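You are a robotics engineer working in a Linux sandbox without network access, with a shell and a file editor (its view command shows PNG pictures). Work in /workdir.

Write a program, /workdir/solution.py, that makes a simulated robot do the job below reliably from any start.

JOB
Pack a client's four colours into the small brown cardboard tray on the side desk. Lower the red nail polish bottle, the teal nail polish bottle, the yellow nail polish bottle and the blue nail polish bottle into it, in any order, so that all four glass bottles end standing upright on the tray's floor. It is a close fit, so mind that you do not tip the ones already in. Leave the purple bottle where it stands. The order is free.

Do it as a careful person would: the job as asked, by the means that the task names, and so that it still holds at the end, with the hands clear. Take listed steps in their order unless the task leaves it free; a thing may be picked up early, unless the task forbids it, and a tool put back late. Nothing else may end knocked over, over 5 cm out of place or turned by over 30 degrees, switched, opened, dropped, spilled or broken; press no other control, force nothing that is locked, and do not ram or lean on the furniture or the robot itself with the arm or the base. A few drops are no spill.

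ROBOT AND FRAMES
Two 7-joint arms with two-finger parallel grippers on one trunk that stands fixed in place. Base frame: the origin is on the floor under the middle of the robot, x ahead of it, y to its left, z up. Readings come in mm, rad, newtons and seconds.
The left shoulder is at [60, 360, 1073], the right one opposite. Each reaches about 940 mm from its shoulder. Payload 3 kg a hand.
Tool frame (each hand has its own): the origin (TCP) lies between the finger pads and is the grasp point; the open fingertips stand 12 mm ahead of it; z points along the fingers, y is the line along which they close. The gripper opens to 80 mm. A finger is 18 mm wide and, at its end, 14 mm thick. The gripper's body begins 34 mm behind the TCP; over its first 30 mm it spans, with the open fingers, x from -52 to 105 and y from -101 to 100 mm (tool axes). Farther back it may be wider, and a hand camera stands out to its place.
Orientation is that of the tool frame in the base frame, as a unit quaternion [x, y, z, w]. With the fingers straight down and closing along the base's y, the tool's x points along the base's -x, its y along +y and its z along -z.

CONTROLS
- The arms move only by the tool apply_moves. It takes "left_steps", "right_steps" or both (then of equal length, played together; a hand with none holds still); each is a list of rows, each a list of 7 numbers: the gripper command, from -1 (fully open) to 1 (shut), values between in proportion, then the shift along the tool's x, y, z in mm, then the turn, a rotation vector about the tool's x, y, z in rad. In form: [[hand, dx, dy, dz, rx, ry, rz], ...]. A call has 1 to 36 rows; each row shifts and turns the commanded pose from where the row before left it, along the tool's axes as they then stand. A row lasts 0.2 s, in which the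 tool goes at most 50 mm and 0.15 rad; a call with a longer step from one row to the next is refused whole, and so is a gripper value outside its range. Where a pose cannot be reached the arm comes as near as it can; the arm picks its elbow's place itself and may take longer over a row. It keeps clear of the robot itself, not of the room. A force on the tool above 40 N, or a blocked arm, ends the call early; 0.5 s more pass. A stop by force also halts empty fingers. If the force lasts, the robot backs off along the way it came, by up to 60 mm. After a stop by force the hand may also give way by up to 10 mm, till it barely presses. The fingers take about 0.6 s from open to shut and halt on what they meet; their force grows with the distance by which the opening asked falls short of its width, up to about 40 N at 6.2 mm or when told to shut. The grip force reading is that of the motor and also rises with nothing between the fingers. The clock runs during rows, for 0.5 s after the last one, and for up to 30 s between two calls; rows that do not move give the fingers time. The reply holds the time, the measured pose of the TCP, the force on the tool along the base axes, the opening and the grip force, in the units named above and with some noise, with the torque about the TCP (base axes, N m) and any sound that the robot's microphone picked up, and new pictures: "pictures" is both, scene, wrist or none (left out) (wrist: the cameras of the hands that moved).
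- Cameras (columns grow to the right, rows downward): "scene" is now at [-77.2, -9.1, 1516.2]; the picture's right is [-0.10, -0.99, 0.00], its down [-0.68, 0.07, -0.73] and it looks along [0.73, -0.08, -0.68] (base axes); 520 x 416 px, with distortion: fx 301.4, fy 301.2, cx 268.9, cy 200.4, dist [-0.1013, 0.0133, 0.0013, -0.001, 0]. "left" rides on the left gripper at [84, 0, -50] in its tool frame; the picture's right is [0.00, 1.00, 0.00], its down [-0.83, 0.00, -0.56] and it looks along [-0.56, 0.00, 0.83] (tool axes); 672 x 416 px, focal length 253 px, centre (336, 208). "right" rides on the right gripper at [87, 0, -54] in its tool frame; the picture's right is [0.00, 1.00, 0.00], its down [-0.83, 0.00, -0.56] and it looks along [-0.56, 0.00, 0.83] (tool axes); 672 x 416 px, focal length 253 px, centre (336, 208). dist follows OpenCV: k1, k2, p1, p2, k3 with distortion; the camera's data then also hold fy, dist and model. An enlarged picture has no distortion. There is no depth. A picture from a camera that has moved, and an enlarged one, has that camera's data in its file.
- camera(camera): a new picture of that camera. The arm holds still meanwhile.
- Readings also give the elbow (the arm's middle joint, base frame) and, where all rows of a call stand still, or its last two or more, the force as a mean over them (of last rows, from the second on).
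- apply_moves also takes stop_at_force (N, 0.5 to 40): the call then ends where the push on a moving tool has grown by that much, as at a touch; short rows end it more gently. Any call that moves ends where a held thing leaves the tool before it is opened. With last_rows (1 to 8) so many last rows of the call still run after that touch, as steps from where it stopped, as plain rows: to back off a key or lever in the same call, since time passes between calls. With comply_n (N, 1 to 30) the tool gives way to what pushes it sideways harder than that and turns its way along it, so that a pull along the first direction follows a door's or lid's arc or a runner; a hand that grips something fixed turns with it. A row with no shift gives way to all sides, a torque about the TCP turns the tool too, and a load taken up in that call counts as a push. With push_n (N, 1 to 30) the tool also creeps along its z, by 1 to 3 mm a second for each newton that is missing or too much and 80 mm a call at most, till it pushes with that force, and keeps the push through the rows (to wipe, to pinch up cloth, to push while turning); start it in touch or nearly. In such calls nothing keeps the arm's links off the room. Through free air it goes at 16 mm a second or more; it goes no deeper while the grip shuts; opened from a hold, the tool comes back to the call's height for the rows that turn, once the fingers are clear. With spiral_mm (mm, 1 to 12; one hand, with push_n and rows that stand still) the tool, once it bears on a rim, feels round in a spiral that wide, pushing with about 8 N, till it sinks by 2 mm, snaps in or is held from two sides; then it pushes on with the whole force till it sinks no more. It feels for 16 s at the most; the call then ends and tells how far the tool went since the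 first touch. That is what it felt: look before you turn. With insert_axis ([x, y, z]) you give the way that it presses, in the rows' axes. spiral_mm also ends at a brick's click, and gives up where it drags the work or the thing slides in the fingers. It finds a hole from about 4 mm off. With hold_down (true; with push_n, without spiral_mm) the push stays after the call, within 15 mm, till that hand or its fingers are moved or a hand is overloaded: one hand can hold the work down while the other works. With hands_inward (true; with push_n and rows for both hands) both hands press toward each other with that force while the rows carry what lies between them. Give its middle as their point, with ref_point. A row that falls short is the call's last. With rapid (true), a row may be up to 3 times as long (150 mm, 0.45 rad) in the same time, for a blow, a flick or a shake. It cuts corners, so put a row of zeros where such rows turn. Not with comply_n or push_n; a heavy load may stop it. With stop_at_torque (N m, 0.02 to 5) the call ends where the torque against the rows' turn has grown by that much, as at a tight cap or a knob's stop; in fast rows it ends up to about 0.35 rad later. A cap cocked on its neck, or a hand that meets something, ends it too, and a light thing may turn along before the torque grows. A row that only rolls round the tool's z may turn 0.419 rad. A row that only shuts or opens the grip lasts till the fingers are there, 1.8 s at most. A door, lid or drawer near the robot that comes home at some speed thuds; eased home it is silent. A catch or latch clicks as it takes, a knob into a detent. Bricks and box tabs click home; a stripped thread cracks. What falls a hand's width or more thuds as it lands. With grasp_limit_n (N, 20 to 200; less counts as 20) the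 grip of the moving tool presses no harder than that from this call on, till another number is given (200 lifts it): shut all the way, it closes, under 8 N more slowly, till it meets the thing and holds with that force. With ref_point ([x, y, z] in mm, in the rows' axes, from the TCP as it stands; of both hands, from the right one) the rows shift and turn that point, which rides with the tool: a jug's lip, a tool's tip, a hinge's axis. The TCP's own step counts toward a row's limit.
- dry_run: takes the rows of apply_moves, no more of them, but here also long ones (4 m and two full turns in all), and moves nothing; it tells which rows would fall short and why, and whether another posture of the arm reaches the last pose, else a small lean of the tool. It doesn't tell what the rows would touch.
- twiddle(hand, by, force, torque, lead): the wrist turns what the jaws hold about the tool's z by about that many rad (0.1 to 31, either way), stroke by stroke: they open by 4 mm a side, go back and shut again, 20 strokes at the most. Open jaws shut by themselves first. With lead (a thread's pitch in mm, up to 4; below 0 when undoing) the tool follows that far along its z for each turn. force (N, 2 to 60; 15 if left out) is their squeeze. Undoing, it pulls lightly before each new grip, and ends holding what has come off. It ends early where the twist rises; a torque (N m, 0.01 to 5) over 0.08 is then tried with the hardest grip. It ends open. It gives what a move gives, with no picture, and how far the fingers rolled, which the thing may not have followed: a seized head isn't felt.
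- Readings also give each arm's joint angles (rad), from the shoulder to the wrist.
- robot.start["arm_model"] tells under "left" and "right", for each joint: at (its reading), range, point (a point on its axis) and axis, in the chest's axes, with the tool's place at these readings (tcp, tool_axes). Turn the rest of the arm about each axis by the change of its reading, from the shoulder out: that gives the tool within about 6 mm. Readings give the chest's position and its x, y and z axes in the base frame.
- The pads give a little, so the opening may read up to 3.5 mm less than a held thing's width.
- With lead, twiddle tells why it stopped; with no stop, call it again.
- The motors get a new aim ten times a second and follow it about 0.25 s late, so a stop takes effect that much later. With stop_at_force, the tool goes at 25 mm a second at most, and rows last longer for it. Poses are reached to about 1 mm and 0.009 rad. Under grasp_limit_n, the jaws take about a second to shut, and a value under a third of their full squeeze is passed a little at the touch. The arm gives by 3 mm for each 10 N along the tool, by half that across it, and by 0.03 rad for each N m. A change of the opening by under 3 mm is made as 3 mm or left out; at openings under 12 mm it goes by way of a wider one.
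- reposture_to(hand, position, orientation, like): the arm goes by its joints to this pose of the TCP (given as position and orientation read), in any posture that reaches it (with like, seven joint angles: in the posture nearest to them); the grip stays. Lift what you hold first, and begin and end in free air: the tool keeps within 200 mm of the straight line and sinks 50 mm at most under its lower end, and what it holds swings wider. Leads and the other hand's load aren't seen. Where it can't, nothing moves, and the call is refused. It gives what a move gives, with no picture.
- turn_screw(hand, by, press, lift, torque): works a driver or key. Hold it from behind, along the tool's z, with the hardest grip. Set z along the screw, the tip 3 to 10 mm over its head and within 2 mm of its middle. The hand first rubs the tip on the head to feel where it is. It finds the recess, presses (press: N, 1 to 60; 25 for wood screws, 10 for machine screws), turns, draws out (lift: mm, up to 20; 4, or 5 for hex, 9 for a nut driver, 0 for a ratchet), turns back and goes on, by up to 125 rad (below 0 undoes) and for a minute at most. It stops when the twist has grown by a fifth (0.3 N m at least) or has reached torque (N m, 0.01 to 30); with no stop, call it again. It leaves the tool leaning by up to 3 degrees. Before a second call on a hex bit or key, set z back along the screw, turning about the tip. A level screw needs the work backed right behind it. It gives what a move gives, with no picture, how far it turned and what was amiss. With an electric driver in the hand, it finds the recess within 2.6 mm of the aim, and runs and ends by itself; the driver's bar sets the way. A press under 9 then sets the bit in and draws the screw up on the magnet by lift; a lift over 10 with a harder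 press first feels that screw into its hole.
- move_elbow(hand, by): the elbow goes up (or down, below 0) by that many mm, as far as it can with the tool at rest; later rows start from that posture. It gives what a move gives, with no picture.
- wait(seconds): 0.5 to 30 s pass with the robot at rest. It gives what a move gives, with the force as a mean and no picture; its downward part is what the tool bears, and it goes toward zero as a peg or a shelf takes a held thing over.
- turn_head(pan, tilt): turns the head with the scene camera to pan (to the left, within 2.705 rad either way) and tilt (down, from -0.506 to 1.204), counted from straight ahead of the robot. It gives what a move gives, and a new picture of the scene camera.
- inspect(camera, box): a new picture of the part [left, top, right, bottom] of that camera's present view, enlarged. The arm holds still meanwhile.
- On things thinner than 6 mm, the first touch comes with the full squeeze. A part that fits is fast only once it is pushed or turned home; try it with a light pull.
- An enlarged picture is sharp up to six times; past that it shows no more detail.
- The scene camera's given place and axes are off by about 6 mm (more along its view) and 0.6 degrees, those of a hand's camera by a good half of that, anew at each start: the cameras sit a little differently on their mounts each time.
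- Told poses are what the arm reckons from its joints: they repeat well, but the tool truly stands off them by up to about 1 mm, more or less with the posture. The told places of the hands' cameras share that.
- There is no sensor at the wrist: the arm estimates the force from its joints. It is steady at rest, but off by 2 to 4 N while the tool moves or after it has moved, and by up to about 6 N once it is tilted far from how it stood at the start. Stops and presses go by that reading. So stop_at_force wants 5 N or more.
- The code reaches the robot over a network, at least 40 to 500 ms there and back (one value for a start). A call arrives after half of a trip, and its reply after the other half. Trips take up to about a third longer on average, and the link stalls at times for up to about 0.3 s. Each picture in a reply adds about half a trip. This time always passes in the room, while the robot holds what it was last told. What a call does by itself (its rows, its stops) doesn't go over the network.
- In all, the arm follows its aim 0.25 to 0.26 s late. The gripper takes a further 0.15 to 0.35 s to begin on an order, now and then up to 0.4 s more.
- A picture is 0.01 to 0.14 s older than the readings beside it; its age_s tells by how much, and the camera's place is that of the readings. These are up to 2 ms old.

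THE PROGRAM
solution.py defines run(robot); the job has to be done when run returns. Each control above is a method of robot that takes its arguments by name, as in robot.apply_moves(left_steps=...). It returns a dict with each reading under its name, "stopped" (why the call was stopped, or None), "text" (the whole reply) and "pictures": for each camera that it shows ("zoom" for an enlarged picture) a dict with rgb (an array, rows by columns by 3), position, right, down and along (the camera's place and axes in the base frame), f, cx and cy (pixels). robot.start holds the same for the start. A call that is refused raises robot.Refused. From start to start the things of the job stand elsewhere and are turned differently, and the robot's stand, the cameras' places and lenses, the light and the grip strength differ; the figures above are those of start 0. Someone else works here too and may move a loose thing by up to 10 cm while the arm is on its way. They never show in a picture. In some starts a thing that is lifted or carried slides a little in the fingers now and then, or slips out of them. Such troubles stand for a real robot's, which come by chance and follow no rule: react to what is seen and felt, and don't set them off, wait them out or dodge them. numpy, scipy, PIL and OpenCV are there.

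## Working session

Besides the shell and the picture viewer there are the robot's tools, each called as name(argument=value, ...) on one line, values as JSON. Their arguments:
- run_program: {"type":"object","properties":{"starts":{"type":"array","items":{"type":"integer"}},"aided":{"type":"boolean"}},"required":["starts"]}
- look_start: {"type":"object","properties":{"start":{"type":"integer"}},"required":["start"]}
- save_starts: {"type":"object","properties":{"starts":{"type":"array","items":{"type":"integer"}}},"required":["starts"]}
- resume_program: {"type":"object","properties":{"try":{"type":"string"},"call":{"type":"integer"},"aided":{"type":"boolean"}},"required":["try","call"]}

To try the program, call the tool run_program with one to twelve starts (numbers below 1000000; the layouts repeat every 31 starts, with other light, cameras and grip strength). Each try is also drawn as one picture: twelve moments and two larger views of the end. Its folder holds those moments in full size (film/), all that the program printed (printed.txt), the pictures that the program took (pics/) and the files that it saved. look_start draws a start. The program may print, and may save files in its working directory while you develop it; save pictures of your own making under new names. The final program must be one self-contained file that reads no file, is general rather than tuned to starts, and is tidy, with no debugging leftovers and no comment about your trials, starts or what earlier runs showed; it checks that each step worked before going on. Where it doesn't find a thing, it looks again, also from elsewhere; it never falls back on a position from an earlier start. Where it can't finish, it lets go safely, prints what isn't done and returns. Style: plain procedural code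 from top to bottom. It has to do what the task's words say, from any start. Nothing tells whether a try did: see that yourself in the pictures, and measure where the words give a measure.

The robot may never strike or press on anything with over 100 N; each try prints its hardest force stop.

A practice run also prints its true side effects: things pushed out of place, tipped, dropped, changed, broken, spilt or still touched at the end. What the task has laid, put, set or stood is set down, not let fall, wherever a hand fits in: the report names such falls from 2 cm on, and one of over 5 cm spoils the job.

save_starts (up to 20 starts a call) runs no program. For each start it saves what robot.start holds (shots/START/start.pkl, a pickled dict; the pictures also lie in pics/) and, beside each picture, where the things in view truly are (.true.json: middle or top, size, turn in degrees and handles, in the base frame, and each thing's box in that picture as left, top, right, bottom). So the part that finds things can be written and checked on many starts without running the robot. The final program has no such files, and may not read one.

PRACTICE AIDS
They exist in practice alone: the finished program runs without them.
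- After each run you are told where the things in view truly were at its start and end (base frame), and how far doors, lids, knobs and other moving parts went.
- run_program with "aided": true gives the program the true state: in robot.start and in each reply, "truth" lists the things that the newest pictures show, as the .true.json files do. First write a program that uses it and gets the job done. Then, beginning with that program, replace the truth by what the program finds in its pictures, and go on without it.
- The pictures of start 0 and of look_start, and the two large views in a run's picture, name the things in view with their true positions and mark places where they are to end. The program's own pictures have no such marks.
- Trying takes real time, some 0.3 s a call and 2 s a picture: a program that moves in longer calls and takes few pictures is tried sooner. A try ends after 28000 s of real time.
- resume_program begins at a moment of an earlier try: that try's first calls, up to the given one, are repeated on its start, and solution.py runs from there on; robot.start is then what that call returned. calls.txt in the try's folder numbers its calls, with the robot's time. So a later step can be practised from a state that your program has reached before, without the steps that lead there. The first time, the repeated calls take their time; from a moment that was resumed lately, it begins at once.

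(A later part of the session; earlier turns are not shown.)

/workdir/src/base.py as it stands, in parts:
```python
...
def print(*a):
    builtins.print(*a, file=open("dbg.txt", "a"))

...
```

resume_program(try="runs/006_start1", call=7, aided=true)

```text
start 1: the program ran to its end; ended at 27 s after 8 calls; force stops 0; side effects: none; picture: runs/007_start1/film.png
truly, at the start (base frame, mm): nail polish bottle middle [802.0, 5.0, 789.0], turned -45.0 degrees; trinket tray top [802.0, -165.0, 773.0], turned -47.0 degrees; nail polish bottle middle [696.0, -59.0, 789.0], turned -45.0 degrees; nail polish bottle middle [632.0, -165.0, 789.0], turned -45.0 degrees; nail polish bottle middle [703.0, -278.0, 789.0], turned -45.0 degrees; nail polish bottle cap middle [632.0, -165.0, 826.0], turned -45.0 degrees; nail polish bottle cap middle [703.0, -278.0, 826.0], turned -45.0 degrees; nail polish bottle cap middle [696.0, -59.0, 826.0], turned -45.0 degrees; nail polish bottle cap middle [802.0, 5.0, 826.0], turned -45.0 degrees; nail art chest first left drawer middle [425.0, -666.0, 907.0], slid to 0.0 (shut 0.0, open 92.0); nail art chest second left drawer middle [425.0, -666.0, 858.0], slid to 0.0 (shut 0.0, open 92.0); nail art chest third left drawer middle [425.0, -666.0, 809.0], slid to 0.0 (shut 0.0, open 92.0); nail art chest fourth left drawer middle [425.0, -666.0, 760.0], slid to -0.0 (shut 0.0, open 92.0); trinket tray middle [802.0, -165.0, 788.0], turned -45.0 degrees
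truly, at the end (base frame, mm): nail polish bottle middle [803.0, 5.0, 789.0], turned -51.0 degrees; trinket tray top [802.0, -165.0, 773.0], turned -47.0 degrees; nail polish bottle middle [696.0, -59.0, 789.0], turned -45.0 degrees; nail polish bottle middle [632.0, -165.0, 789.0], turned -45.0 degrees; nail polish bottle middle [703.0, -278.0, 789.0], turned -45.0 degrees; nail polish bottle cap middle [803.0, 5.0, 826.0], turned -51.0 degrees; nail polish bottle cap middle [696.0, -59.0, 826.0], turned -45.0 degrees; trinket tray middle [802.0, -165.0, 788.0], turned -45.0 degrees; nail polish bottle cap middle [632.0, -165.0, 826.0], turned -45.0 degrees; nail polish bottle cap middle [703.0, -278.0, 826.0], turned -45.0 degrees; nail polish bottle cap middle [866.0, -328.0, 826.0], turned -45.0 degrees; nail polish bottle middle [866.0, -328.0, 789.0], turned -45.0 degrees
truly, parts that move: nail art chest first left drawer slides from 0 (shut) to 92 (open) mm: 0 at the start, 0 to 0 on the way, 0 at the end; nail art chest second left drawer slides from 0 (shut) to 92 (open) mm: 0 at the start, 0 to 0 on the way, 0 at the end; nail art chest third left drawer slides from 0 (shut) to 92 (open) mm: 0 at the start, 0 to 0 on the way, 0 at the end; nail art chest fourth left drawer slides from 0 (shut) to 92 (open) mm: -0 at the start, -0 to -0 on the way, -0 at the end; nail art chest second centre drawer slides from 0 (shut) to 92 (open) mm: 0 at the start, 0 to 0 on the way, 0 at the end; nail art chest third centre drawer slides from 0 (shut) to 92 (open) mm: 0 at the start, 0 to 0 on the way, 0 at the end
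20.8 [802.4, 5.7, 834.6] [802.0, 5.0, 794.0] 0 -45.0 15.9 41.0 
21.7 [802.3, 5.4, 840.1] [803.0, 5.0, 789.0] 1 -50.0 16.9 0.1 
22.6 [802.2, 5.3, 844.0] [803.0, 5.0, 793.0] 1 -50.0 15.7 41.4 
23.5 [802.0, 5.2, 850.1] [803.0, 5.0, 799.0] 1 -50.0 15.7 40.8 
24.4 [802.1, 5.1, 854.4] [803.0, 5.0, 804.0] 1 -50.0 15.7 41.4 
25.2 [802.3, 5.7, 859.2] [803.0, 5.0, 808.0] 1 -50.0 15.7 41.7 
26.1 [802.2, 5.8, 866.0] [803.0, 6.0, 803.0] 1 -49.0 16.6 0.1 
26.7 [802.1, 5.7, 865.9] [803.0, 5.0, 790.0] 2 -51.0 0.0 31.8 stopped in row 1 (right hand): the held thing left the tool;
```

```bash
cd /workdir; cat > calib0.py <<'E'
import pickle,glob,numpy as np,cv2
from scipy.spatial.transform import Rotation as Rot
from scipy.ndimage import map_coordinates
from scipy.optimize import least_squares
def toolcam(r,h):
    p=r['pictures'][h]; R=Rot.from_quat(r[h+'_orientation']).as_matrix(); t=np.array(r[h+'_position'])
    return R.T@(p['position']-t), np.array([p['right'],p['down'],p['along']])@R
def proj(C,A,P): q=(P-C)@A.T; return q[:,:2]/q[:,2:]*253.3+[336,208]
# edges: (start,end,outward point offset) in finger frame
def edges(m,gap):
    y1,y2,y3,zt,zr,zb=m
    E=[((9,y1,zt-1.5),(9,y2,zr+1.5),(0,1,0)),((6,y3,zr),(-7.5,y3,zr),(0,1,0)),((9,2,zt),(9,6.5,zt),(0,0,1)),((-9,2,zb),(-9,6,zb),(-1,0,0))]
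    P=[];N=[];D=[]
    for s in(1,-1):
        for a,b,n in E:
            q=np.linspace(a,b,6)+[0,gap/2,0]; P.append(q*[1,s,1]); N.append(np.tile(np.array(n)*[1,s,1],(6,1))); D.append(np.tile((np.array(b)-a)*[1,s,1]/20,(6,1)))
    return np.vstack(P),np.vstack(N),np.vstack(D)
def cam(C,A,x): return C+x[:3],A@Rot.from_rotvec(x[3:]).as_matrix()
def measure(g,C,A,m,gap,rng):
    P,N,D=edges(m,gap); u=proj(C,A,P); t=proj(C,A,P+D)-u; n=t[:,::-1]*[1,-1]; n/=np.linalg.norm(n,axis=1)[:,None]; n*=np.sign(((proj(C,A,P+N)-u)*n).sum(1))[:,None]
    s=np.arange(-rng,rng+.01,.25); q=u[:,None]+s[None,:,None]*n[:,None]-0.5
    f=lambda q:map_coordinates(g,[q[...,1],q[...,0]],order=1)
    d=f(q+n[:,None]*1.0)-f(q-n[:,None]*1.0); k=d.argmax(1)
    wt=np.maximum(d-0.6*d.max(1,keepdims=True),0)*(abs(s[None]-s[k][:,None])<2.5); off=(wt*s).sum(1)/(wt.sum(1)+1e-9)
    return u+n*off[:,None],n,d.max(1)
def coarse(g,C,A,m,gap):
    best=[]
    P,N,D=edges(m,gap); u=proj(C,A,P); n=proj(C,A,P+N)-u; n/=np.linalg.norm(n,axis=1)[:,None]
    sh=np.stack(np.meshgrid(np.arange(-22,23.),np.arange(-22,23.)),-1).reshape(-1,1,2)
    f=lambda q:map_coordinates(g,[q[...,1]-.5,q[...,0]-.5],order=1)
    sc=np.minimum(f(u+sh+3*n)-f(u+sh-3*n),60).mean(1)-f(u+sh-3*n).mean(1)*.5; d=sh[sc.argmax(),0]
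    return np.r_[-(d[0]*A[0]+d[1]*A[1])*95/253.3,0,0,0]
data=[]
for s in range(31):
    st=pickle.load(open(f'shots/{s}/start.pkl','rb'))
    for h in('left','right'): data.append((f'{s}{h[0]}',st,h))
m=np.array([8.2,8.2,7.7,8.1,-6.4,-5.6]); X={}
sig=np.r_[2.5,2.5,2.5,.005,.005,.005]
for it in range(4):
    obs=[]
    for name,r,h in data:
        g=cv2.GaussianBlur(r['pictures'][h]['rgb'].astype(np.float32).mean(2),(0,0),.7); C,A=toolcam(r,h); gap=r[h+'_finger_gap']
        x=X.get(name); x=coarse(g,C,A,m,gap) if x is None else x
        for rng in (5,3):
            u,n,c=measure(g,*cam(C,A,x),m,gap,rng); w=(c>15)*1.
            res=lambda x,m=m:np.r_[w*((proj(*cam(C,A,x),edges(m,gap)[0])-u)*n).sum(1)/.5,x/sig]
            o=least_squares(res,x,loss='soft_l1',x_scale=sig); x=o.x
        X[name]=x; obs.append((name,C,A,gap,u,n,w,o.fun[:48]*.5))
    xs=np.array(list(X.values())); mean=xs.mean(0); print(it,'mean',mean.round(4),'sd',xs.std(0).round(4),'rms',np.median([np.sqrt((o[-1]**2).mean()) for o in obs]).round(2),np.sort([np.abs(o[-1]).mean() for o in obs])[-4:].round(2),np.sort([o[-2].sum() for o in obs])[:5])
    mean[1]=0
    for k in X: X[k]=X[k]-mean
    o=least_squares(lambda m:np.concatenate([w*((proj(*cam(C,A,X[name]),edges(m,gap)[0])-u)*n).sum(1) for name,C,A,gap,u,n,w,_ in obs]),m,loss='soft_l1',f_scale=.3); m=o.x; print(m.round(2))
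print(np.mean([o[-1] for o in obs],0).reshape(8,6).round(1))
print(np.mean([o[1] for o in obs],0),np.std([o[1] for o in obs],0))
E
python3 calib0.py
```

```text
0 mean [-2.1127e+00  4.6150e-01 -2.3432e+00  8.0000e-04 -2.2600e-02 -5.0000e-04] sd [2.7661 1.9235 2.9017 0.0064 0.0131 0.0074] rms 0.58 [0.63 0.69 0.79 0.86] [15. 16. 17. 24. 26.]
[ 8.81  8.91  7.56  9.32 -5.89 -5.11]
1 mean [-1.114e-01  3.143e-01 -1.812e-01  1.100e-03 -2.400e-03 -2.000e-04] sd [2.8512 1.913  3.2672 0.008  0.0044 0.0077] rms 0.19 [0.64 0.76 0.76 0.79] [16. 24. 25. 31. 32.]
[ 8.8   8.94  7.41  9.31 -6.03 -5.2 ]
2 mean [-1.723e-01  2.752e-01  1.217e-01  1.000e-03  0.000e+00 -2.000e-04] sd [2.9003 1.9318 3.4789 0.0077 0.0044 0.0077] rms 0.18 [0.27 0.72 0.73 0.85] [16. 32. 34. 34. 35.]
[ 8.92  9.05  7.37  9.32 -6.19 -5.24]
3 mean [ 0.0357  0.2856  0.049   0.0009  0.0006 -0.0003] sd [2.9101 1.9209 3.4875 0.0076 0.0046 0.0078] rms 0.21 [0.28 0.73 0.8  0.8 ] [16. 31. 34. 36. 42.]
[ 8.92  9.06  7.4   9.32 -6.16 -5.24]
[[ 0.   0.   0.   0.   0.   0.1]
 [-0.1 -0.1 -0.1 -0.1 -0.1  0.6]
 [ 0.1  0.1  0.1 -0.1 -0.3 -0.3]
 [ 0.1  0.1 -0.  -0.  -0.1 -0.1]
 [ 0.  -0.  -0.  -0.1 -0.1 -0.1]
 [-0.  -0.   0.   0.   0.   0.3]
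 [ 0.1  0.1  0.  -0.  -0.1 -0.1]
 [ 0.1  0.  -0.  -0.1 -0.1 -0.2]]
[ 8.65892759e+01  7.34860164e-03 -5.36407676e+01] [0.73526277 0.59774641 0.67712795]
```

```bash
cd /workdir; ls; ls runs; cat src/aided.py; cat calib0.py; cat geo.py; cat mont.py
```

```text
calib0.py
dump.py
geo.py
geo2.py
geo3.py
geo4.py
mont.py
pics
runs
sheet.py
shots
solution.py
src
start0
v
003_start2
004_start2
005_start0
005_start2
005_start3
005_start8
006_start1
006_start2
006_start27
006_start4
006_start5
006_start6
006_start7
006_start8
007_start1
import functools, itertools, pickle
import numpy as np
from scipy.spatial.transform import Rotation as Rot

WANTED = ("red", "teal", "yellow", "blue")
SQUARE = ("teal", "yellow")
HANDS = ("left", "right")
SIDE = {"left": 1.0, "right": -1.0}
UP = np.array([0.0, 0.0, 1.0])
DESK = 770.0
GRIP_H = 60.0
SLOTS = [np.array([a * 26.0, b * 20.5, 3.0]) for a in (1, -1) for b in (1, -1)]
TILTS = np.radians([0, 8, 14, 20, 26, 32])
SWINGS = np.radians(np.arange(-20, 201, 10))
LOG = []
import builtins
def print(*a):
    builtins.print(*a, file=open("dbg.txt", "a"))

def rot_z(a):
    c, s = np.cos(a), np.sin(a)
    return np.array([[c, -s, 0], [s, c, 0], [0, 0, 1.0]])

def tool_axes(yaw, tilt):
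    c, s = np.cos(tilt), np.sin(tilt)
    return rot_z(yaw) @ np.array([[c, 0, s], [0, -1.0, 0], [s, 0, -c]])

def shoulder(hand):
    return np.array([60.0, 360.0 * SIDE[hand], 1073.0])

def bearing(hand, p):
    d = p - shoulder(hand)
    return np.arctan2(d[1], d[0])

def pose(w, hand):
    r = w["reply"]
    return np.array(r[hand + "_position"]), Rot.from_quat(r[hand + "_orientation"]).as_matrix()

def grip(gap):
    return 1.0 - gap / 40.0

def leg(p0, R0, p1, R1, g, step, turn=0.14):
    rv = Rot.from_matrix(R0.T @ R1).as_rotvec()
    n = int(max(1, np.ceil(np.linalg.norm(p1 - p0) / step), np.ceil(np.linalg.norm(rv) / turn)))
    return [[g, *((R0 @ Rot.from_rotvec(rv * i / n).as_matrix()).T @ (p1 - p0) / n).tolist(), *(rv / n).tolist()] for i in range(n)]

def swing_of(hand, p, R):
    a = SIDE[hand] * (np.arctan2(R[1, 0], R[0, 0]) - bearing(hand, p))
    return (a + np.pi / 2) % (2 * np.pi) - np.pi / 2

def move(w, hand, goals, gap, step=40.0, rest=1, **opt):
    p, R = pose(w, hand); rows = []
    for p1, R1 in goals:
        s0, s1 = swing_of(hand, p, R), swing_of(hand, p1, R1)
        if abs(s1 - s0) > 2.0:
            pm = (p + p1) / 2
            Rm = tool_axes(bearing(hand, pm) + SIDE[hand] * (s0 + s1) / 2, 0.0)
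            rows += leg(p, R, pm, Rm, grip(gap), step); p, R = pm, Rm
        rows += leg(p, R, p1, R1, grip(gap), step); p, R = p1, R1
    rows += [[grip(gap), 0, 0, 0, 0, 0, 0]] * rest
    pics = opt.pop("pictures", None)
    for i in range(0, len(rows), 36):
        if pics and i + 36 >= len(rows): opt["pictures"] = pics
        r = w["reply"] = w["robot"].apply_moves(**{hand + "_steps": rows[i:i + 36]}, **opt)
        if r["stopped"]: break
    pm, Rm = pose(w, hand)
    extra=[l for l in r['text'].split('\n') if not l.startswith(('left','right','time','chest','head'))]
    print(f"  t={r['time_s']} {hand} err", np.round(pm - p, 1), np.round(np.linalg.norm(Rot.from_matrix(R.T @ Rm).as_rotvec()), 3), "gap", r[hand + "_finger_gap"], "F", r[hand + "_wrist_force"], "q", np.round(r[hand+"_joint angles"],1), r["stopped"], extra or '')
    if r.get("pictures"): LOG.append((hand, r))
    return r

def hand_boxes(gap):
    g = gap / 2
    return np.array([[[-9, g, -7], [9, g + 14, 12]], [[-10, g + 3, -12], [10, g + 19, -7]], [[-11, g + 6, -34], [11, g + 26, -12]],
                     [[-52, 0, -140], [52, 101, -34]], [[52, 0, -100], [106, 20, -34]]], float)

def clearance(points, p, Rs, gap):
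    q = np.einsum("nj,...jk->...nk", points - p, Rs)
    q[..., 1] = np.abs(q[..., 1])
    out = np.full(q.shape[:-2], np.inf)
    for lo, hi in hand_boxes(gap):
        out = np.minimum(out, np.linalg.norm(np.maximum(np.maximum(lo - q, q - hi), 0), axis=-1).min(-1))
    return out

RING = np.array([[np.cos(a), np.sin(a), 0] for a in np.arange(8) * np.pi / 4])
def bottle_points(p):
    return p + np.vstack([RING * r + UP * h for r, h in ((18, 20), (18, 38), (8.5, 50), (8.5, 62), (8.5, 74))])

def tray_points(t):
    s = np.linspace(-1, 1, 11)
    q = [(55 * a, 46 * b, 36) for a in s for b in (-1, 1)] + [(55 * b, 46 * a, 36) for a in s for b in (-1, 1)]
    return t["p"] + np.array(q) @ rot_z(t["yaw"]).T

def stretch(hand, p, Rs):
    z = Rs[..., 2]; d = p - 207 * z - shoulder(hand)
    along = (d * z).sum(-1)
    return np.hypot(along, np.sqrt((d * d).sum(-1) - along ** 2) - 88)

def stances(hand, p):
    yaws = bearing(hand, p) + SIDE[hand] * SWINGS
    Rs = np.array([[tool_axes(y, t) for y in yaws] for t in TILTS])
    far = np.maximum(stretch(hand, p, Rs), stretch(hand, p + 70 * UP, Rs))
    cost = np.where(far > 706, np.inf, (np.maximum(far - 670, 0) / 10) ** 2)
    cost = cost + (np.degrees(TILTS)[:, None] - 8) ** 2 / 100 + np.abs(SWINGS) * 2 + (np.outer(np.sin(TILTS), 1 - np.cos(SWINGS)) * 8) ** 2
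    return yaws, Rs, cost

def crowding(c):
    return np.where(c < 1.5, np.inf, np.maximum(12 - c, 0) ** 2 / 4)

def slot_points(t):
    return [t["p"] + rot_z(t["yaw"]) @ s for s in SLOTS]

def plan(w):
    th, tray = w["things"], w["tray"]
    slots = slot_points(tray)
    packed = {c: k for c in WANTED for k, s in enumerate(slots) if np.linalg.norm(th[c]["p"] - s) < 8}
    todo = [c for c in WANTED if c not in packed]; free = [k for k in range(4) if k not in packed.values()]
    if not todo: return None
    sites = {c: th[c]["p"] for c in todo} | {k: slots[k] for k in free}
    fixed = np.vstack([tray_points(tray)] + [bottle_points(b["p"]) for c, b in th.items() if c not in todo])
    table = {}
    for hand in HANDS:
        for key, p in sites.items():
            tcp = p + GRIP_H * UP; gap = 40 if key in todo else 26
            yaws, Rs, cost = stances(hand, tcp)
            near = {k: crowding(clearance(bottle_points(q), tcp, Rs, gap)) for k, q in sites.items() if k != key}
            table[hand, key] = yaws, cost + crowding(clearance(fixed, tcp, Rs, gap)), near

    @functools.lru_cache(None)
    def best(left, empty):
        if not left: return 0.0, None
        out = (np.inf, None)
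        for c, k in itertools.product(left, empty):
            rest = best(left - {c}, empty - {k})[0]
            present = (left - {c}) | (set(free) - empty)
            for hand in HANDS:
                (y0, c0, n0), (y1, c1, n1) = table[hand, c], table[hand, k]
                cost = (c0 + sum(n0[o] for o in present))[:, :, None] + (c1 + sum(n1[o] for o in present))[:, None, :]
                turn = y1[None, :] - y0[:, None]
                cost = cost + np.abs(turn)
                if c in SQUARE:
                    cost = cost + 6 * np.sin(2 * (th[c]["yaw"] + turn - tray["yaw"])) ** 2
                t, i, j = np.unravel_index(np.argmin(cost), cost.shape)
                total = cost[t, i, j] + rest + (2.0 if len(left) == len(todo) and hand != w["hand"] else 0)
                if total < out[0]:
                    out = (total, dict(colour=c, slot=k, hand=hand, tilt=TILTS[t], pick=y0[i], place=y1[j]))
        return out
    total, step = best(frozenset(todo), frozenset(free))
    print("plan", round(total, 1), step and {k: (round(np.degrees(v)) if k in ("tilt", "pick", "place") else v) for k, v in step.items()})
    return step

def park(w, hand, **k):
    p, R = pose(w, hand)
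    a = 0.0
    goal = shoulder(hand) + [340, 0, -60]
    move(w, hand, [(np.array([p[0], p[1], max(p[2], 920)]), R), (goal, tool_axes(a, 0))], 80, rest=0, **k)

def update(w, r):
    tr = r["truth"]; th = w["things"]
    for t in tr:
        if t["name"] == "trinket tray" and "top" in t:
            p = np.array(t["top"]) - 3 * UP
            if "tray" in w and np.linalg.norm(p - w["tray"]["p"]) > 1.5: print("   TRAY MOVED", p - w["tray"]["p"], t["yaw"])
            w["tray"] = dict(p=p, yaw=np.radians(t["yaw"] + 2))
    seen = [t for t in tr if t["name"] == "nail polish bottle"]
    if not th:
        T = w["tray"]["p"]
        for c, d in dict(red=(0, 170), teal=(-106, 106), yellow=(-170, 0), blue=(-99, -113), purple=(64, -163)).items():
            th[c] = dict(p=T + [*d, 0], yaw=np.radians(-45), tilt=0)
    from scipy.optimize import linear_sum_assignment
    names = list(th)
    if not seen: return
    C = np.array([[np.sqrt(np.linalg.norm(np.array(t["centre"]) - 19 * UP - th[c]["p"])) + 1000 * ((min(t["size"]) < 26) != (c in SQUARE)) for c in names] for t in seen])
    for i, j in zip(*linear_sum_assignment(C)):
        t = seen[i]; p = np.array(t["centre"]) - 19 * UP; b = th[names[j]]
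        if np.linalg.norm(p - b["p"]) > 2.5 or t["tilt"] > 1: print("   DIFF", names[j], np.round(p - b["p"], 1), t)
        b.update(p=p, yaw=np.radians(t["yaw"]), tilt=t["tilt"])

def run(robot):
    w = dict(robot=robot, reply=robot.start, things={}, hand=None)
    try:
        park(w, "left"); park(w, "right", pictures="both"); update(w, w["reply"])
        r = robot.turn_head(pan=float(np.arctan2(w["tray"]["p"][1], w["tray"]["p"][0] + 80)), tilt=0.72); LOG.append(("scene", r))
        LOG.append(("scene", robot.inspect(camera="scene", box=[170, 130, 370, 290])))
        for _ in range(10):
            s = plan(w)
            if s is None: break
            hand, c = s["hand"], s["colour"]; b = w["things"][c]
            if b["tilt"] > 10: print("FALLEN"); break
            if w["hand"] not in (None, hand): park(w, w["hand"])
            w["hand"] = hand
            R0, R1 = tool_axes(s["pick"], s["tilt"]), tool_axes(s["place"], s["tilt"])
            p = b["p"].copy()
            update(w, move(w, hand, [(p + (GRIP_H + 70) * UP, R0)], 40, pictures="wrist"))
            if np.linalg.norm(p - b["p"]) > 5: continue
            p = b["p"].copy()
            update(w, move(w, hand, [(p + GRIP_H * UP, R0)], 40, step=20, pictures="wrist"))
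            if np.linalg.norm(p - b["p"]) > 5:
                move(w, hand, [(p + (GRIP_H + 70) * UP, R0)], 40); continue
            r = move(w, hand, [(p + GRIP_H * UP, R0)], 0, rest=0)
            p[2] = DESK + 45; b["p"] = p.copy()
            r = move(w, hand, [(p + GRIP_H * UP, R0)], 0, step=20, pictures="wrist"); update(w, r)
            for _ in range(3):
                if r["stopped"] or r[hand + "_finger_gap"] < 10: break
                q = slot_points(w["tray"])[s["slot"]]; top = np.array([q[0], q[1], DESK + 45]); b["p"] = top.copy()
                others = [o["p"][:2] for k, o in w["things"].items() if k != c]
                p0 = pose(w, hand)[0]
                line = np.linspace(p0[:2], q[:2], 40)
                room = min(np.linalg.norm(line - o, axis=1).min() for o in others)
                goals = [(top + GRIP_H * UP, R1)]
                if room < 34:
                    print("  high carry")
                    goals = [(p0 + 42 * UP, R0), (top + (GRIP_H + 42) * UP, R1)] + goals
                r = move(w, hand, goals, 0, step=25, pictures="wrist"); update(w, r)
                if np.linalg.norm(slot_points(w["tray"])[s["slot"]] - q) < 3: break
            if r["stopped"] or r[hand + "_finger_gap"] < 10:
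                print("LOST", r["text"][-300:])
                r = move(w, hand, [(pose(w, hand)[0] + 60 * UP, pose(w, hand)[1])], 60, rest=6, pictures="both"); update(w, r); continue
            off = b["p"] + GRIP_H * UP - pose(w, hand)[0]
            q = slot_points(w["tray"])[s["slot"]]; b["p"] = q.copy()
            r = move(w, hand, [(q + GRIP_H * UP - off - 3 * UP, R1)], 0, step=5, stop_at_force=7)
            p = pose(w, hand)[0]
            move(w, hand, [(p, R1)], 26, rest=2)
            update(w, move(w, hand, [(p + 70 * UP, R1)], 26, step=18, pictures="wrist"))
        park(w, w["hand"], pictures="scene"); update(w, w["reply"])
        LOG.append(("scene", robot.inspect(camera="scene", box=[170, 130, 370, 290])))
        print("END", {c: (np.round(rot_z(-w["tray"]["yaw"]) @ (b["p"] - w["tray"]["p"])).tolist(), b["tilt"]) for c, b in w["things"].items()})
    finally:
        pickle.dump(LOG, open("log.pkl", "wb"))
import pickle,glob,numpy as np,cv2
from scipy.spatial.transform import Rotation as Rot
from scipy.ndimage import map_coordinates
from scipy.optimize import least_squares
def toolcam(r,h):
    p=r['pictures'][h]; R=Rot.from_quat(r[h+'_orientation']).as_matrix(); t=np.array(r[h+'_position'])
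    return R.T@(p['position']-t), np.array([p['right'],p['down'],p['along']])@R
def proj(C,A,P): q=(P-C)@A.T; return q[:,:2]/q[:,2:]*253.3+[336,208]
# edges: (start,end,outward point offset) in finger frame
def edges(m,gap):
    y1,y2,y3,zt,zr,zb=m
    E=[((9,y1,zt-1.5),(9,y2,zr+1.5),(0,1,0)),((6,y3,zr),(-7.5,y3,zr),(0,1,0)),((9,2,zt),(9,6.5,zt),(0,0,1)),((-9,2,zb),(-9,6,zb),(-1,0,0))]
    P=[];N=[];D=[]
    for s in(1,-1):
        for a,b,n in E:
            q=np.linspace(a,b,6)+[0,gap/2,0]; P.append(q*[1,s,1]); N.append(np.tile(np.array(n)*[1,s,1],(6,1))); D.append(np.tile((np.array(b)-a)*[1,s,1]/20,(6,1)))
    return np.vstack(P),np.vstack(N),np.vstack(D)
def cam(C,A,x): return C+x[:3],A@Rot.from_rotvec(x[3:]).as_matrix()
def measure(g,C,A,m,gap,rng):
    P,N,D=edges(m,gap); u=proj(C,A,P); t=proj(C,A,P+D)-u; n=t[:,::-1]*[1,-1]; n/=np.linalg.norm(n,axis=1)[:,None]; n*=np.sign(((proj(C,A,P+N)-u)*n).sum(1))[:,None]
    s=np.arange(-rng,rng+.01,.25); q=u[:,None]+s[None,:,None]*n[:,None]-0.5
    f=lambda q:map_coordinates(g,[q[...,1],q[...,0]],order=1)
    d=f(q+n[:,None]*1.0)-f(q-n[:,None]*1.0); k=d.argmax(1)
    wt=np.maximum(d-0.6*d.max(1,keepdims=True),0)*(abs(s[None]-s[k][:,None])<2.5); off=(wt*s).sum(1)/(wt.sum(1)+1e-9)
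    return u+n*off[:,None],n,d.max(1)
def coarse(g,C,A,m,gap):
    best=[]
    P,N,D=edges(m,gap); u=proj(C,A,P); n=proj(C,A,P+N)-u; n/=np.linalg.norm(n,axis=1)[:,None]
    sh=np.stack(np.meshgrid(np.arange(-22,23.),np.arange(-22,23.)),-1).reshape(-1,1,2)
    f=lambda q:map_coordinates(g,[q[...,1]-.5,q[...,0]-.5],order=1)
    sc=np.minimum(f(u+sh+3*n)-f(u+sh-3*n),60).mean(1)-f(u+sh-3*n).mean(1)*.5; d=sh[sc.argmax(),0]
    return np.r_[-(d[0]*A[0]+d[1]*A[1])*95/253.3,0,0,0]
data=[]
for s in range(31):
    st=pickle.load(open(f'shots/{s}/start.pkl','rb'))
    for h in('left','right'): data.append((f'{s}{h[0]}',st,h))
m=np.array([8.2,8.2,7.7,8.1,-6.4,-5.6]); X={}
sig=np.r_[2.5,2.5,2.5,.005,.005,.005]
for it in range(4):
    obs=[]
    for name,r,h in data:
        g=cv2.GaussianBlur(r['pictures'][h]['rgb'].astype(np.float32).mean(2),(0,0),.7); C,A=toolcam(r,h); gap=r[h+'_finger_gap']
        x=X.get(name); x=coarse(g,C,A,m,gap) if x is None else x
        for rng in (5,3):
            u,n,c=measure(g,*cam(C,A,x),m,gap,rng); w=(c>15)*1.
            res=lambda x,m=m:np.r_[w*((proj(*cam(C,A,x),edges(m,gap)[0])-u)*n).sum(1)/.5,x/sig]
            o=least_squares(res,x,loss='soft_l1',x_scale=sig); x=o.x
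        X[name]=x; obs.append((name,C,A,gap,u,n,w,o.fun[:48]*.5))
    xs=np.array(list(X.values())); mean=xs.mean(0); print(it,'mean',mean.round(4),'sd',xs.std(0).round(4),'rms',np.median([np.sqrt((o[-1]**2).mean()) for o in obs]).round(2),np.sort([np.abs(o[-1]).mean() for o in obs])[-4:].round(2),np.sort([o[-2].sum() for o in obs])[:5])
    mean[1]=0
    for k in X: X[k]=X[k]-mean
    o=least_squares(lambda m:np.concatenate([w*((proj(*cam(C,A,X[name]),edges(m,gap)[0])-u)*n).sum(1) for name,C,A,gap,u,n,w,_ in obs]),m,loss='soft_l1',f_scale=.3); m=o.x; print(m.round(2))
print(np.mean([o[-1] for o in obs],0).reshape(8,6).round(1))
print(np.mean([o[1] for o in obs],0),np.std([o[1] for o in obs],0))
import pickle,numpy as np,cv2
def ray(p,u,v):
    x,y=(u-p['cx'])/p['f'],(v-p['cy'])/p.get('fy',p['f'])
    if 'dist' in p:
        x,y=cv2.undistortPoints(np.array([[[x,y]]],float),np.eye(3),np.array(p['dist'],float))[0,0]
    d=p['along']+x*p['right']+y*p['down']; return d/np.linalg.norm(d)
def onz(p,u,v,z):
    d=ray(p,u,v); return p['position']+d*(z-p['position'][2])/d[2]
S=lambda s:pickle.load(open(f'shots/{s}/start.pkl','rb'))
if __name__=='__main__':
    p=S(0)['pictures']['right']; T=np.array([775,-139,770.])
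    n=np.array([1,1,0])/2**.5; t=np.array([1,-1,0])/2**.5
    for uv in [(222,255),(500,408),(470,2),(645,215)]:
        q=onz(p,*uv,770); print(q,(q-T)@n,(q-T)@t)
    # bracket tips
    def tri(obs):
        A=np.zeros((3,3));b=np.zeros(3)
        for s,uv,T in obs:
            p=S(s)['pictures']['scene']; d=ray(p,*uv); M=np.eye(3)-np.outer(d,d); A+=M; b+=M@p['position']
            # wall plane intersection
            k=(170-(p['position']-T)@n)/(d@n); print(s,p['position']+k*d, (p['position']+k*d-T)@t)
    tri([(1,(978-520,86),np.array([802,-165,0])),(1,(826-520,52),np.array([802,-165,0])),(6,(475,940-832),np.array([799,-162,0])),(9,(310,1302-1248),np.array([807,-27,0]))])
    m=S(0)['arm_model']['right']; P=np.array(m['point']); print(np.linalg.norm(P[3]-P[0]),np.linalg.norm(P[4]-P[3]),np.linalg.norm(P[6]-P[4]),np.array(m['tcp'])-P[4])
    for s in range(31):
        st=S(s); print(s,[ (c,p['f'],p['cx'],p['cy'],p['rgb'].shape[:2],p.get('dist')) for c,p in st['pictures'].items() if c!='scene'], np.round(st['pictures']['left']['position']-st['left_position'],1),np.round(st['pictures']['right']['position']-st['right_position'],1),st['pictures']['right']['along'])
import sys,cv2,numpy as np,os
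def mont(files,out,cols=2,scale=1.0):
    ims=[]
    for f in files:
        im=cv2.imread(f); c=np.zeros((420,672,3),np.uint8)
        if im.shape[0]>420 or im.shape[1]>672:
            k=min(420/im.shape[0],672/im.shape[1]); im=cv2.resize(im,None,fx=k,fy=k,interpolation=cv2.INTER_AREA)
        c[:im.shape[0],:im.shape[1]]=im[:420,:672]
        cv2.putText(c,os.path.basename(f)[:-4],(5,20),0,0.7,(0,255,0),2); ims.append(c)
    while len(ims)%cols: ims.append(np.zeros_like(ims[0]))
    g=np.vstack([np.hstack(ims[i:i+cols]) for i in range(0,len(ims),cols)])
    cv2.imwrite(out,cv2.resize(g,None,fx=scale,fy=scale,interpolation=cv2.INTER_AREA))
if __name__=='__main__': mont(sys.argv[4:],sys.argv[1],int(sys.argv[2]),float(sys.argv[3]))
```

```bash
cd /workdir; ls runs/006_start1/pics runs/006_start4/pics | head -120; cat shots/0/pics/000_right.true.json; cat runs/006_start1/dbg.txt | cut -c1-220
```

```text
runs/006_start1/pics:
000_left.json
000_left.png
000_right.json
000_right.png
000_scene.json
000_scene.png
003_right.json
003_right.png
003_scene.json
003_scene.png
004_scene.json
004_scene.png
005_zoom.json
005_zoom.png
006_right.json
006_right.png
007_right.json
007_right.png
010_right.json
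010_right.png
011_right.json
011_right.png
011_scene.json
011_scene.png
012_right.json
012_right.png
013_right.json
013_right.png
016_right.json
016_right.png
017_right.json
017_right.png
017_scene.json
017_scene.png
018_right.json
018_right.png
019_right.json
019_right.png
021_right.json
021_right.png
023_right.json
023_right.png
023_scene.json
023_scene.png
024_scene.json
024_scene.png
025_zoom.json
025_zoom.png

runs/006_start4/pics:
000_left.json
000_left.png
000_right.json
000_right.png
000_scene.json
000_scene.png
003_right.json
003_right.png
003_scene.json
003_scene.png
004_scene.json
004_scene.png
005_zoom.json
005_zoom.png
006_right.json
006_right.png
007_right.json
007_right.png
010_right.json
010_right.png
011_right.json
011_right.png
015_right.json
015_right.png
016_right.json
016_right.png
017_right.json
017_right.png
020_right.json
020_right.png
021_right.json
021_right.png
025_right.json
025_right.png
027_right.json
027_right.png
028_right.json
028_right.png
030_right.json
030_right.png
032_right.json
032_right.png
036_right.json
036_right.png
037_right.json
037_right.png
038_right.json
038_right.png
041_right.json
041_right.png
042_right.json
042_right.png
046_right.json
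046_right.png
047_scene.json
047_scene.png
048_zoom.json
048_zoom.png
{"time_s": 0.0, "things": [{"name": "nail polish bottle", "centre": [775.0, 31.0, 789.0], "size": [31.0, 29.0, 38.0], "yaw": -45.0, "tilt": 0, "foot_top_z": [770.0, 808.0], "box": [475, 246, 499, 269]}, {"name": "trinket tray", "top": [775.0, -139.0, 773.0], "size": [100.0, 80.0], "yaw": -47.0}, {"name": "nail polish bottle", "centre": [669.0, -33.0, 789.0], "size": [29.0, 24.0, 38.0], "yaw": -45.0, "tilt": 0, "foot_top_z": [770.0, 808.0], "box": [455, 198, 486, 227]}, {"name": "nail polish bottle", "centre": [605.0, -139.0, 789.0], "size": [29.0, 24.0, 38.0], "yaw": -45.0, "tilt": 0, "foot_top_z": [770.0, 808.0], "box": [399, 163, 427, 194]}, {"name": "nail polish bottle", "centre": [676.0, -252.0, 789.0], "size": [31.0, 29.0, 38.0], "yaw": -45.0, "tilt": 0, "foot_top_z": [770.0, 808.0], "box": [329, 204, 348, 227]}, {"name": "nail polish bottle cap", "centre": [669.0, -33.0, 826.0], "size": [17.0, 17.0, 36.0], "yaw": -45.0, "tilt": 0, "foot_top_z": [808.0, 844.0], "box": [471, 216, 492, 238]}, {"name": "nail polish bottle cap", "centre": [775.0, 31.0, 826.0], "size": [17.0, 17.0, 36.0], "yaw": -45.0, "tilt": 0, "foot_top_z": [808.0, 844.0], "box": [488, 264, 508, 285]}, {"name": "nail polish bottle cap", "centre": [605.0, -139.0, 826.0], "size": [17.0, 17.0, 36.0], "yaw": -45.0, "tilt": 0, "foot_top_z": [808.0, 844.0], "box": [411, 181, 429, 203]}, {"name": "nail polish bottle cap", "centre": [676.0, -252.0, 826.0], "size": [17.0, 17.0, 36.0], "yaw": -45.0, "tilt": 0, "foot_top_z": [808.0, 844.0], "box": [333, 220, 344, 242]}, {"name": "trinket tray", "centre": [775.0, -139.0, 788.0], "size": [115.0, 95.0, 36.0], "yaw": -45.0, "tilt": 0, "foot_top_z": [770.0, 806.0], "box": [358, 222, 441, 291]}, {"name":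 "nail polish bottle cap", "centre": [839.0, -301.0, 826.0], "size": [17.0, 17.0, 36.0], "yaw": -45.0, "tilt": 0, "foot_top_z": [808.0, 844.0], "box": [307, 287, 317, 308]}, {"name": "nail polish bottle", "centre": [839.0, -301.0, 789.0], "size": [31.0, 29.0, 38.0], "yaw": -45.0, "tilt": 0, "foot_top_z": [770.0, 808.0], "box": [306, 270, 322, 291]}]}  t=5.4 left err [ 0.1 -0.8  0.3] 0.003 gap 80.0 F [0.3, -0.8, 0.5] q [ 0.4 -0.6 -0.4  2.8 -0.3  1.  -2.9] None 
  t=11.0 right err [ 0.6 -0.5  0.6] 0.008 gap 80.0 F [0.2, 1.4, 1.7] q [ 0.6 -0.7 -0.6  2.8 -0.4  1.  -2.8] None 
plan 7.3 {'colour': 'red', 'slot': 0, 'hand': 'right', 'tilt': 20, 'pick': 26, 'place': 14}
  t=16.9 right err [ 0.7 -1.1 -2.2] 0.006 gap 40.0 F [-1.2, 0.1, 2.3] q [ 0.7  1.  -0.3  1.2  0.4  0.7 -3.3] None 
  t=18.6 right err [ 0.2 -0.5  1.1] 0.007 gap 40.0 F [-1.1, 1.2, 2.7] q [ 0.7  1.1 -0.3  1.1  0.4  0.6 -3.3] None 
  t=20.0 right err [ 0.2  0.6 -0.6] 0.005 gap 15.9 F [-2.4, 1.5, 1.6] q [ 0.7  1.1 -0.3  1.1  0.4  0.6 -3.3] None 
  t=21.3 right err [-1.1 -0.7 -0.7] 0.005 gap 0.0 F [-1.9, 0.4, 1.6] q [ 0.7  1.  -0.3  1.2  0.4  0.7 -3.3] stopped in row 4 (right hand): the held thing left the tool; the commanded pose is now the measured one ['stoppe
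   DIFF red [ -4.  -1. -45.] {'name': 'nail polish bottle', 'centre': [798.0, 4.0, 789.0], 'size': [31.0, 29.0, 38.0], 'yaw': -48.0, 'tilt': 0, 'foot_top_z': [770.0, 808.0]}
LOST oints allow a turn about the tool's z of: [5.585, -0.698]
chest position: [0.2, -0.0, 1073.0]
chest axes: [[1.0, 0.0, -0.0001], [0.0, 1.0, 0.0], [0.0001, 0.0, 1.0]]
head pan, tilt: [-0.183, 0.721]
stopped in row 4 (right hand): the held thing left the tool; the commanded pose is now the measured one
  t=23.6 right err [-0.1 -0.1 -0.1] 0.005 gap 60.2 F [-0.4, 0.1, 1.4] q [ 0.7  0.9 -0.3  1.2  0.3  0.7 -3.3] None 
plan 4.9 {'colour': 'red', 'slot': 0, 'hand': 'right', 'tilt': 20, 'pick': 26, 'place': 14}
  t=25.5 right err [-0.2  0.1  0.3] 0.004 gap 40.1 F [-2.7, 1.3, 1.5] q [ 0.7  0.9 -0.3  1.2  0.3  0.7 -3.3] None 
  t=27.2 right err [ 0.5 -0.8 -0.4] 0.007 gap 40.1 F [-0.4, 0.3, 1.0] q [ 0.7  1.1 -0.3  1.2  0.4  0.6 -3.3] None 
  t=28.6 right err [-0.4  0.5  0.3] 0.005 gap 15.8 F [-0.4, 2.5, 1.9] q [ 0.7  1.1 -0.3  1.2  0.4  0.6 -3.3] None 
  t=29.9 right err [-0.1 -0.4 -0.4] 0.005 gap 0.0 F [-1.9, 0.9, 0.6] q [ 0.7  1.  -0.3  1.2  0.4  0.6 -3.3] stopped in row 4 (right hand): the held thing left the tool; the commanded pose is now the measured one ['stoppe
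   DIFF red [ -5.   1. -45.] {'name': 'nail polish bottle', 'centre': [793.0, 5.0, 789.0], 'size': [31.0, 29.0, 38.0], 'yaw': -49.0, 'tilt': 0, 'foot_top_z': [770.0, 808.0]}
LOST oints allow a turn about the tool's z of: [5.585, -0.698]
chest position: [0.2, -0.0, 1073.0]
chest axes: [[1.0, 0.0, -0.0001], [0.0, 1.0, 0.0], [0.0001, 0.0, 1.0]]
head pan, tilt: [-0.183, 0.721]
stopped in row 4 (right hand): the held thing left the tool; the commanded pose is now the measured one
  t=32.1 right err [-0.1  0.2 -0.5] 0.002 gap 59.7 F [-1.8, 0.4, 0.5] q [ 0.7  0.9 -0.3  1.2  0.3  0.7 -3.3] None 
plan 4.7 {'colour': 'red', 'slot': 0, 'hand': 'right', 'tilt': 20, 'pick': 26, 'place': 14}
  t=33.7 right err [ 0.  -0.3  0.3] 0.003 gap 39.7 F [-1.0, 0.9, 0.8] q [ 0.7  0.9 -0.3  1.2  0.3  0.7 -3.3] None 
  t=35.4 right err [0.1 0.2 0.4] 0.003 gap 39.7 F [-1.4, 1.4, 2.9] q [ 0.6  1.  -0.3  1.2  0.3  0.6 -3.3] None 
  t=36.8 right err [0.1 0.2 0.4] 0.003 gap 15.8 F [-1.0, 1.1, 2.9] q [ 0.6  1.  -0.3  1.2  0.3  0.6 -3.3] None 
  t=38.2 right err [-0.2 -0.2 -0.4] 0.005 gap 0.0 F [1.1, 0.7, 1.6] q [ 0.6  1.  -0.3  1.2  0.3  0.6 -3.3] stopped in row 4 (right hand): the held thing left the tool; the commanded pose is now the measured one ['stopped
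   DIFF red [ -9. -29. -49.] {'name': 'nail polish bottle', 'centre': [784.0, -24.0, 785.0], 'size': [31.0, 29.0, 38.0], 'yaw': -12.0, 'tilt': 90, 'foot_top_z': [764.0, 806.0]}
LOST right joints allow a turn about the tool's z of: [5.585, -0.698]
chest position: [0.1, -0.0, 1073.0]
chest axes: [[1.0, 0.0, 0.0], [0.0, 1.0, 0.0], [0.0, 0.0, 1.0]]
head pan, tilt: [-0.183, 0.721]
stopped in row 4 (right hand): the held thing left the tool; the commanded pose is now the measured one
  t=40.5 right err [ 0.2 -0.2  0.3] 0.005 gap 60.4 F [-1.7, 1.9, 1.7] q [ 0.6  0.9 -0.3  1.2  0.3  0.7 -3.3] None 
   DIFF red [0. 0. 0.] {'name': 'nail polish bottle', 'centre': [784.0, -24.0, 785.0], 'size': [31.0, 29.0, 38.0], 'yaw': -12.0, 'tilt': 90, 'foot_top_z': [764.0, 806.0]}
plan 2.5 {'colour': 'red', 'slot': 0, 'hand': 'right', 'tilt': 14, 'pick': 25, 'place': 14}
FALLEN
  t=45.0 right err [-0.2  0.3  1.3] 0.002 gap 80.0 F [-0.7, -0.2, 1.6] q [ 0.5 -0.7 -0.5  2.8 -0.4  1.  -2.9] None 
   DIFF red [0. 0. 0.] {'name': 'nail polish bottle', 'centre': [784.0, -24.0, 785.0], 'size': [31.0, 29.0, 38.0], 'yaw': -12.0, 'tilt': 90, 'foot_top_z': [764.0, 806.0]}
END {'red': ([-112.0, 87.0, -4.0], 90), 'teal': ([-150.0, 0.0, 0.0], 0), 'yellow': ([-120.0, -120.0, 0.0], 0), 'blue': ([10.0, -150.0, 0.0], 0), 'purple': ([161.0, -70.0, 0.0], 0)}
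```

View /workdir/start0/pics/000_scene.png

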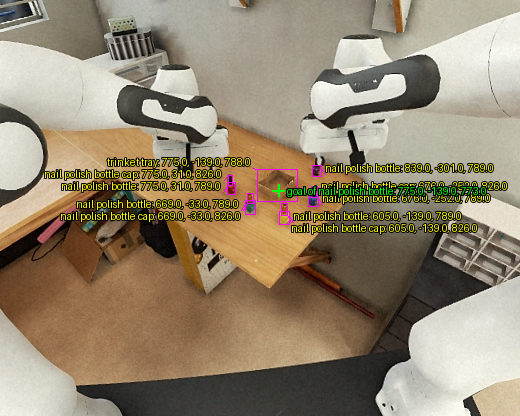

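```bash
cd /workdir; python3 mont.py v/a.png 3 1.0 runs/006_start4/pics/{005_zoom,006_right,007_right,010_right,011_right,015_right,037_right,042_right,046_right}.png
```

```text
(no output)
```

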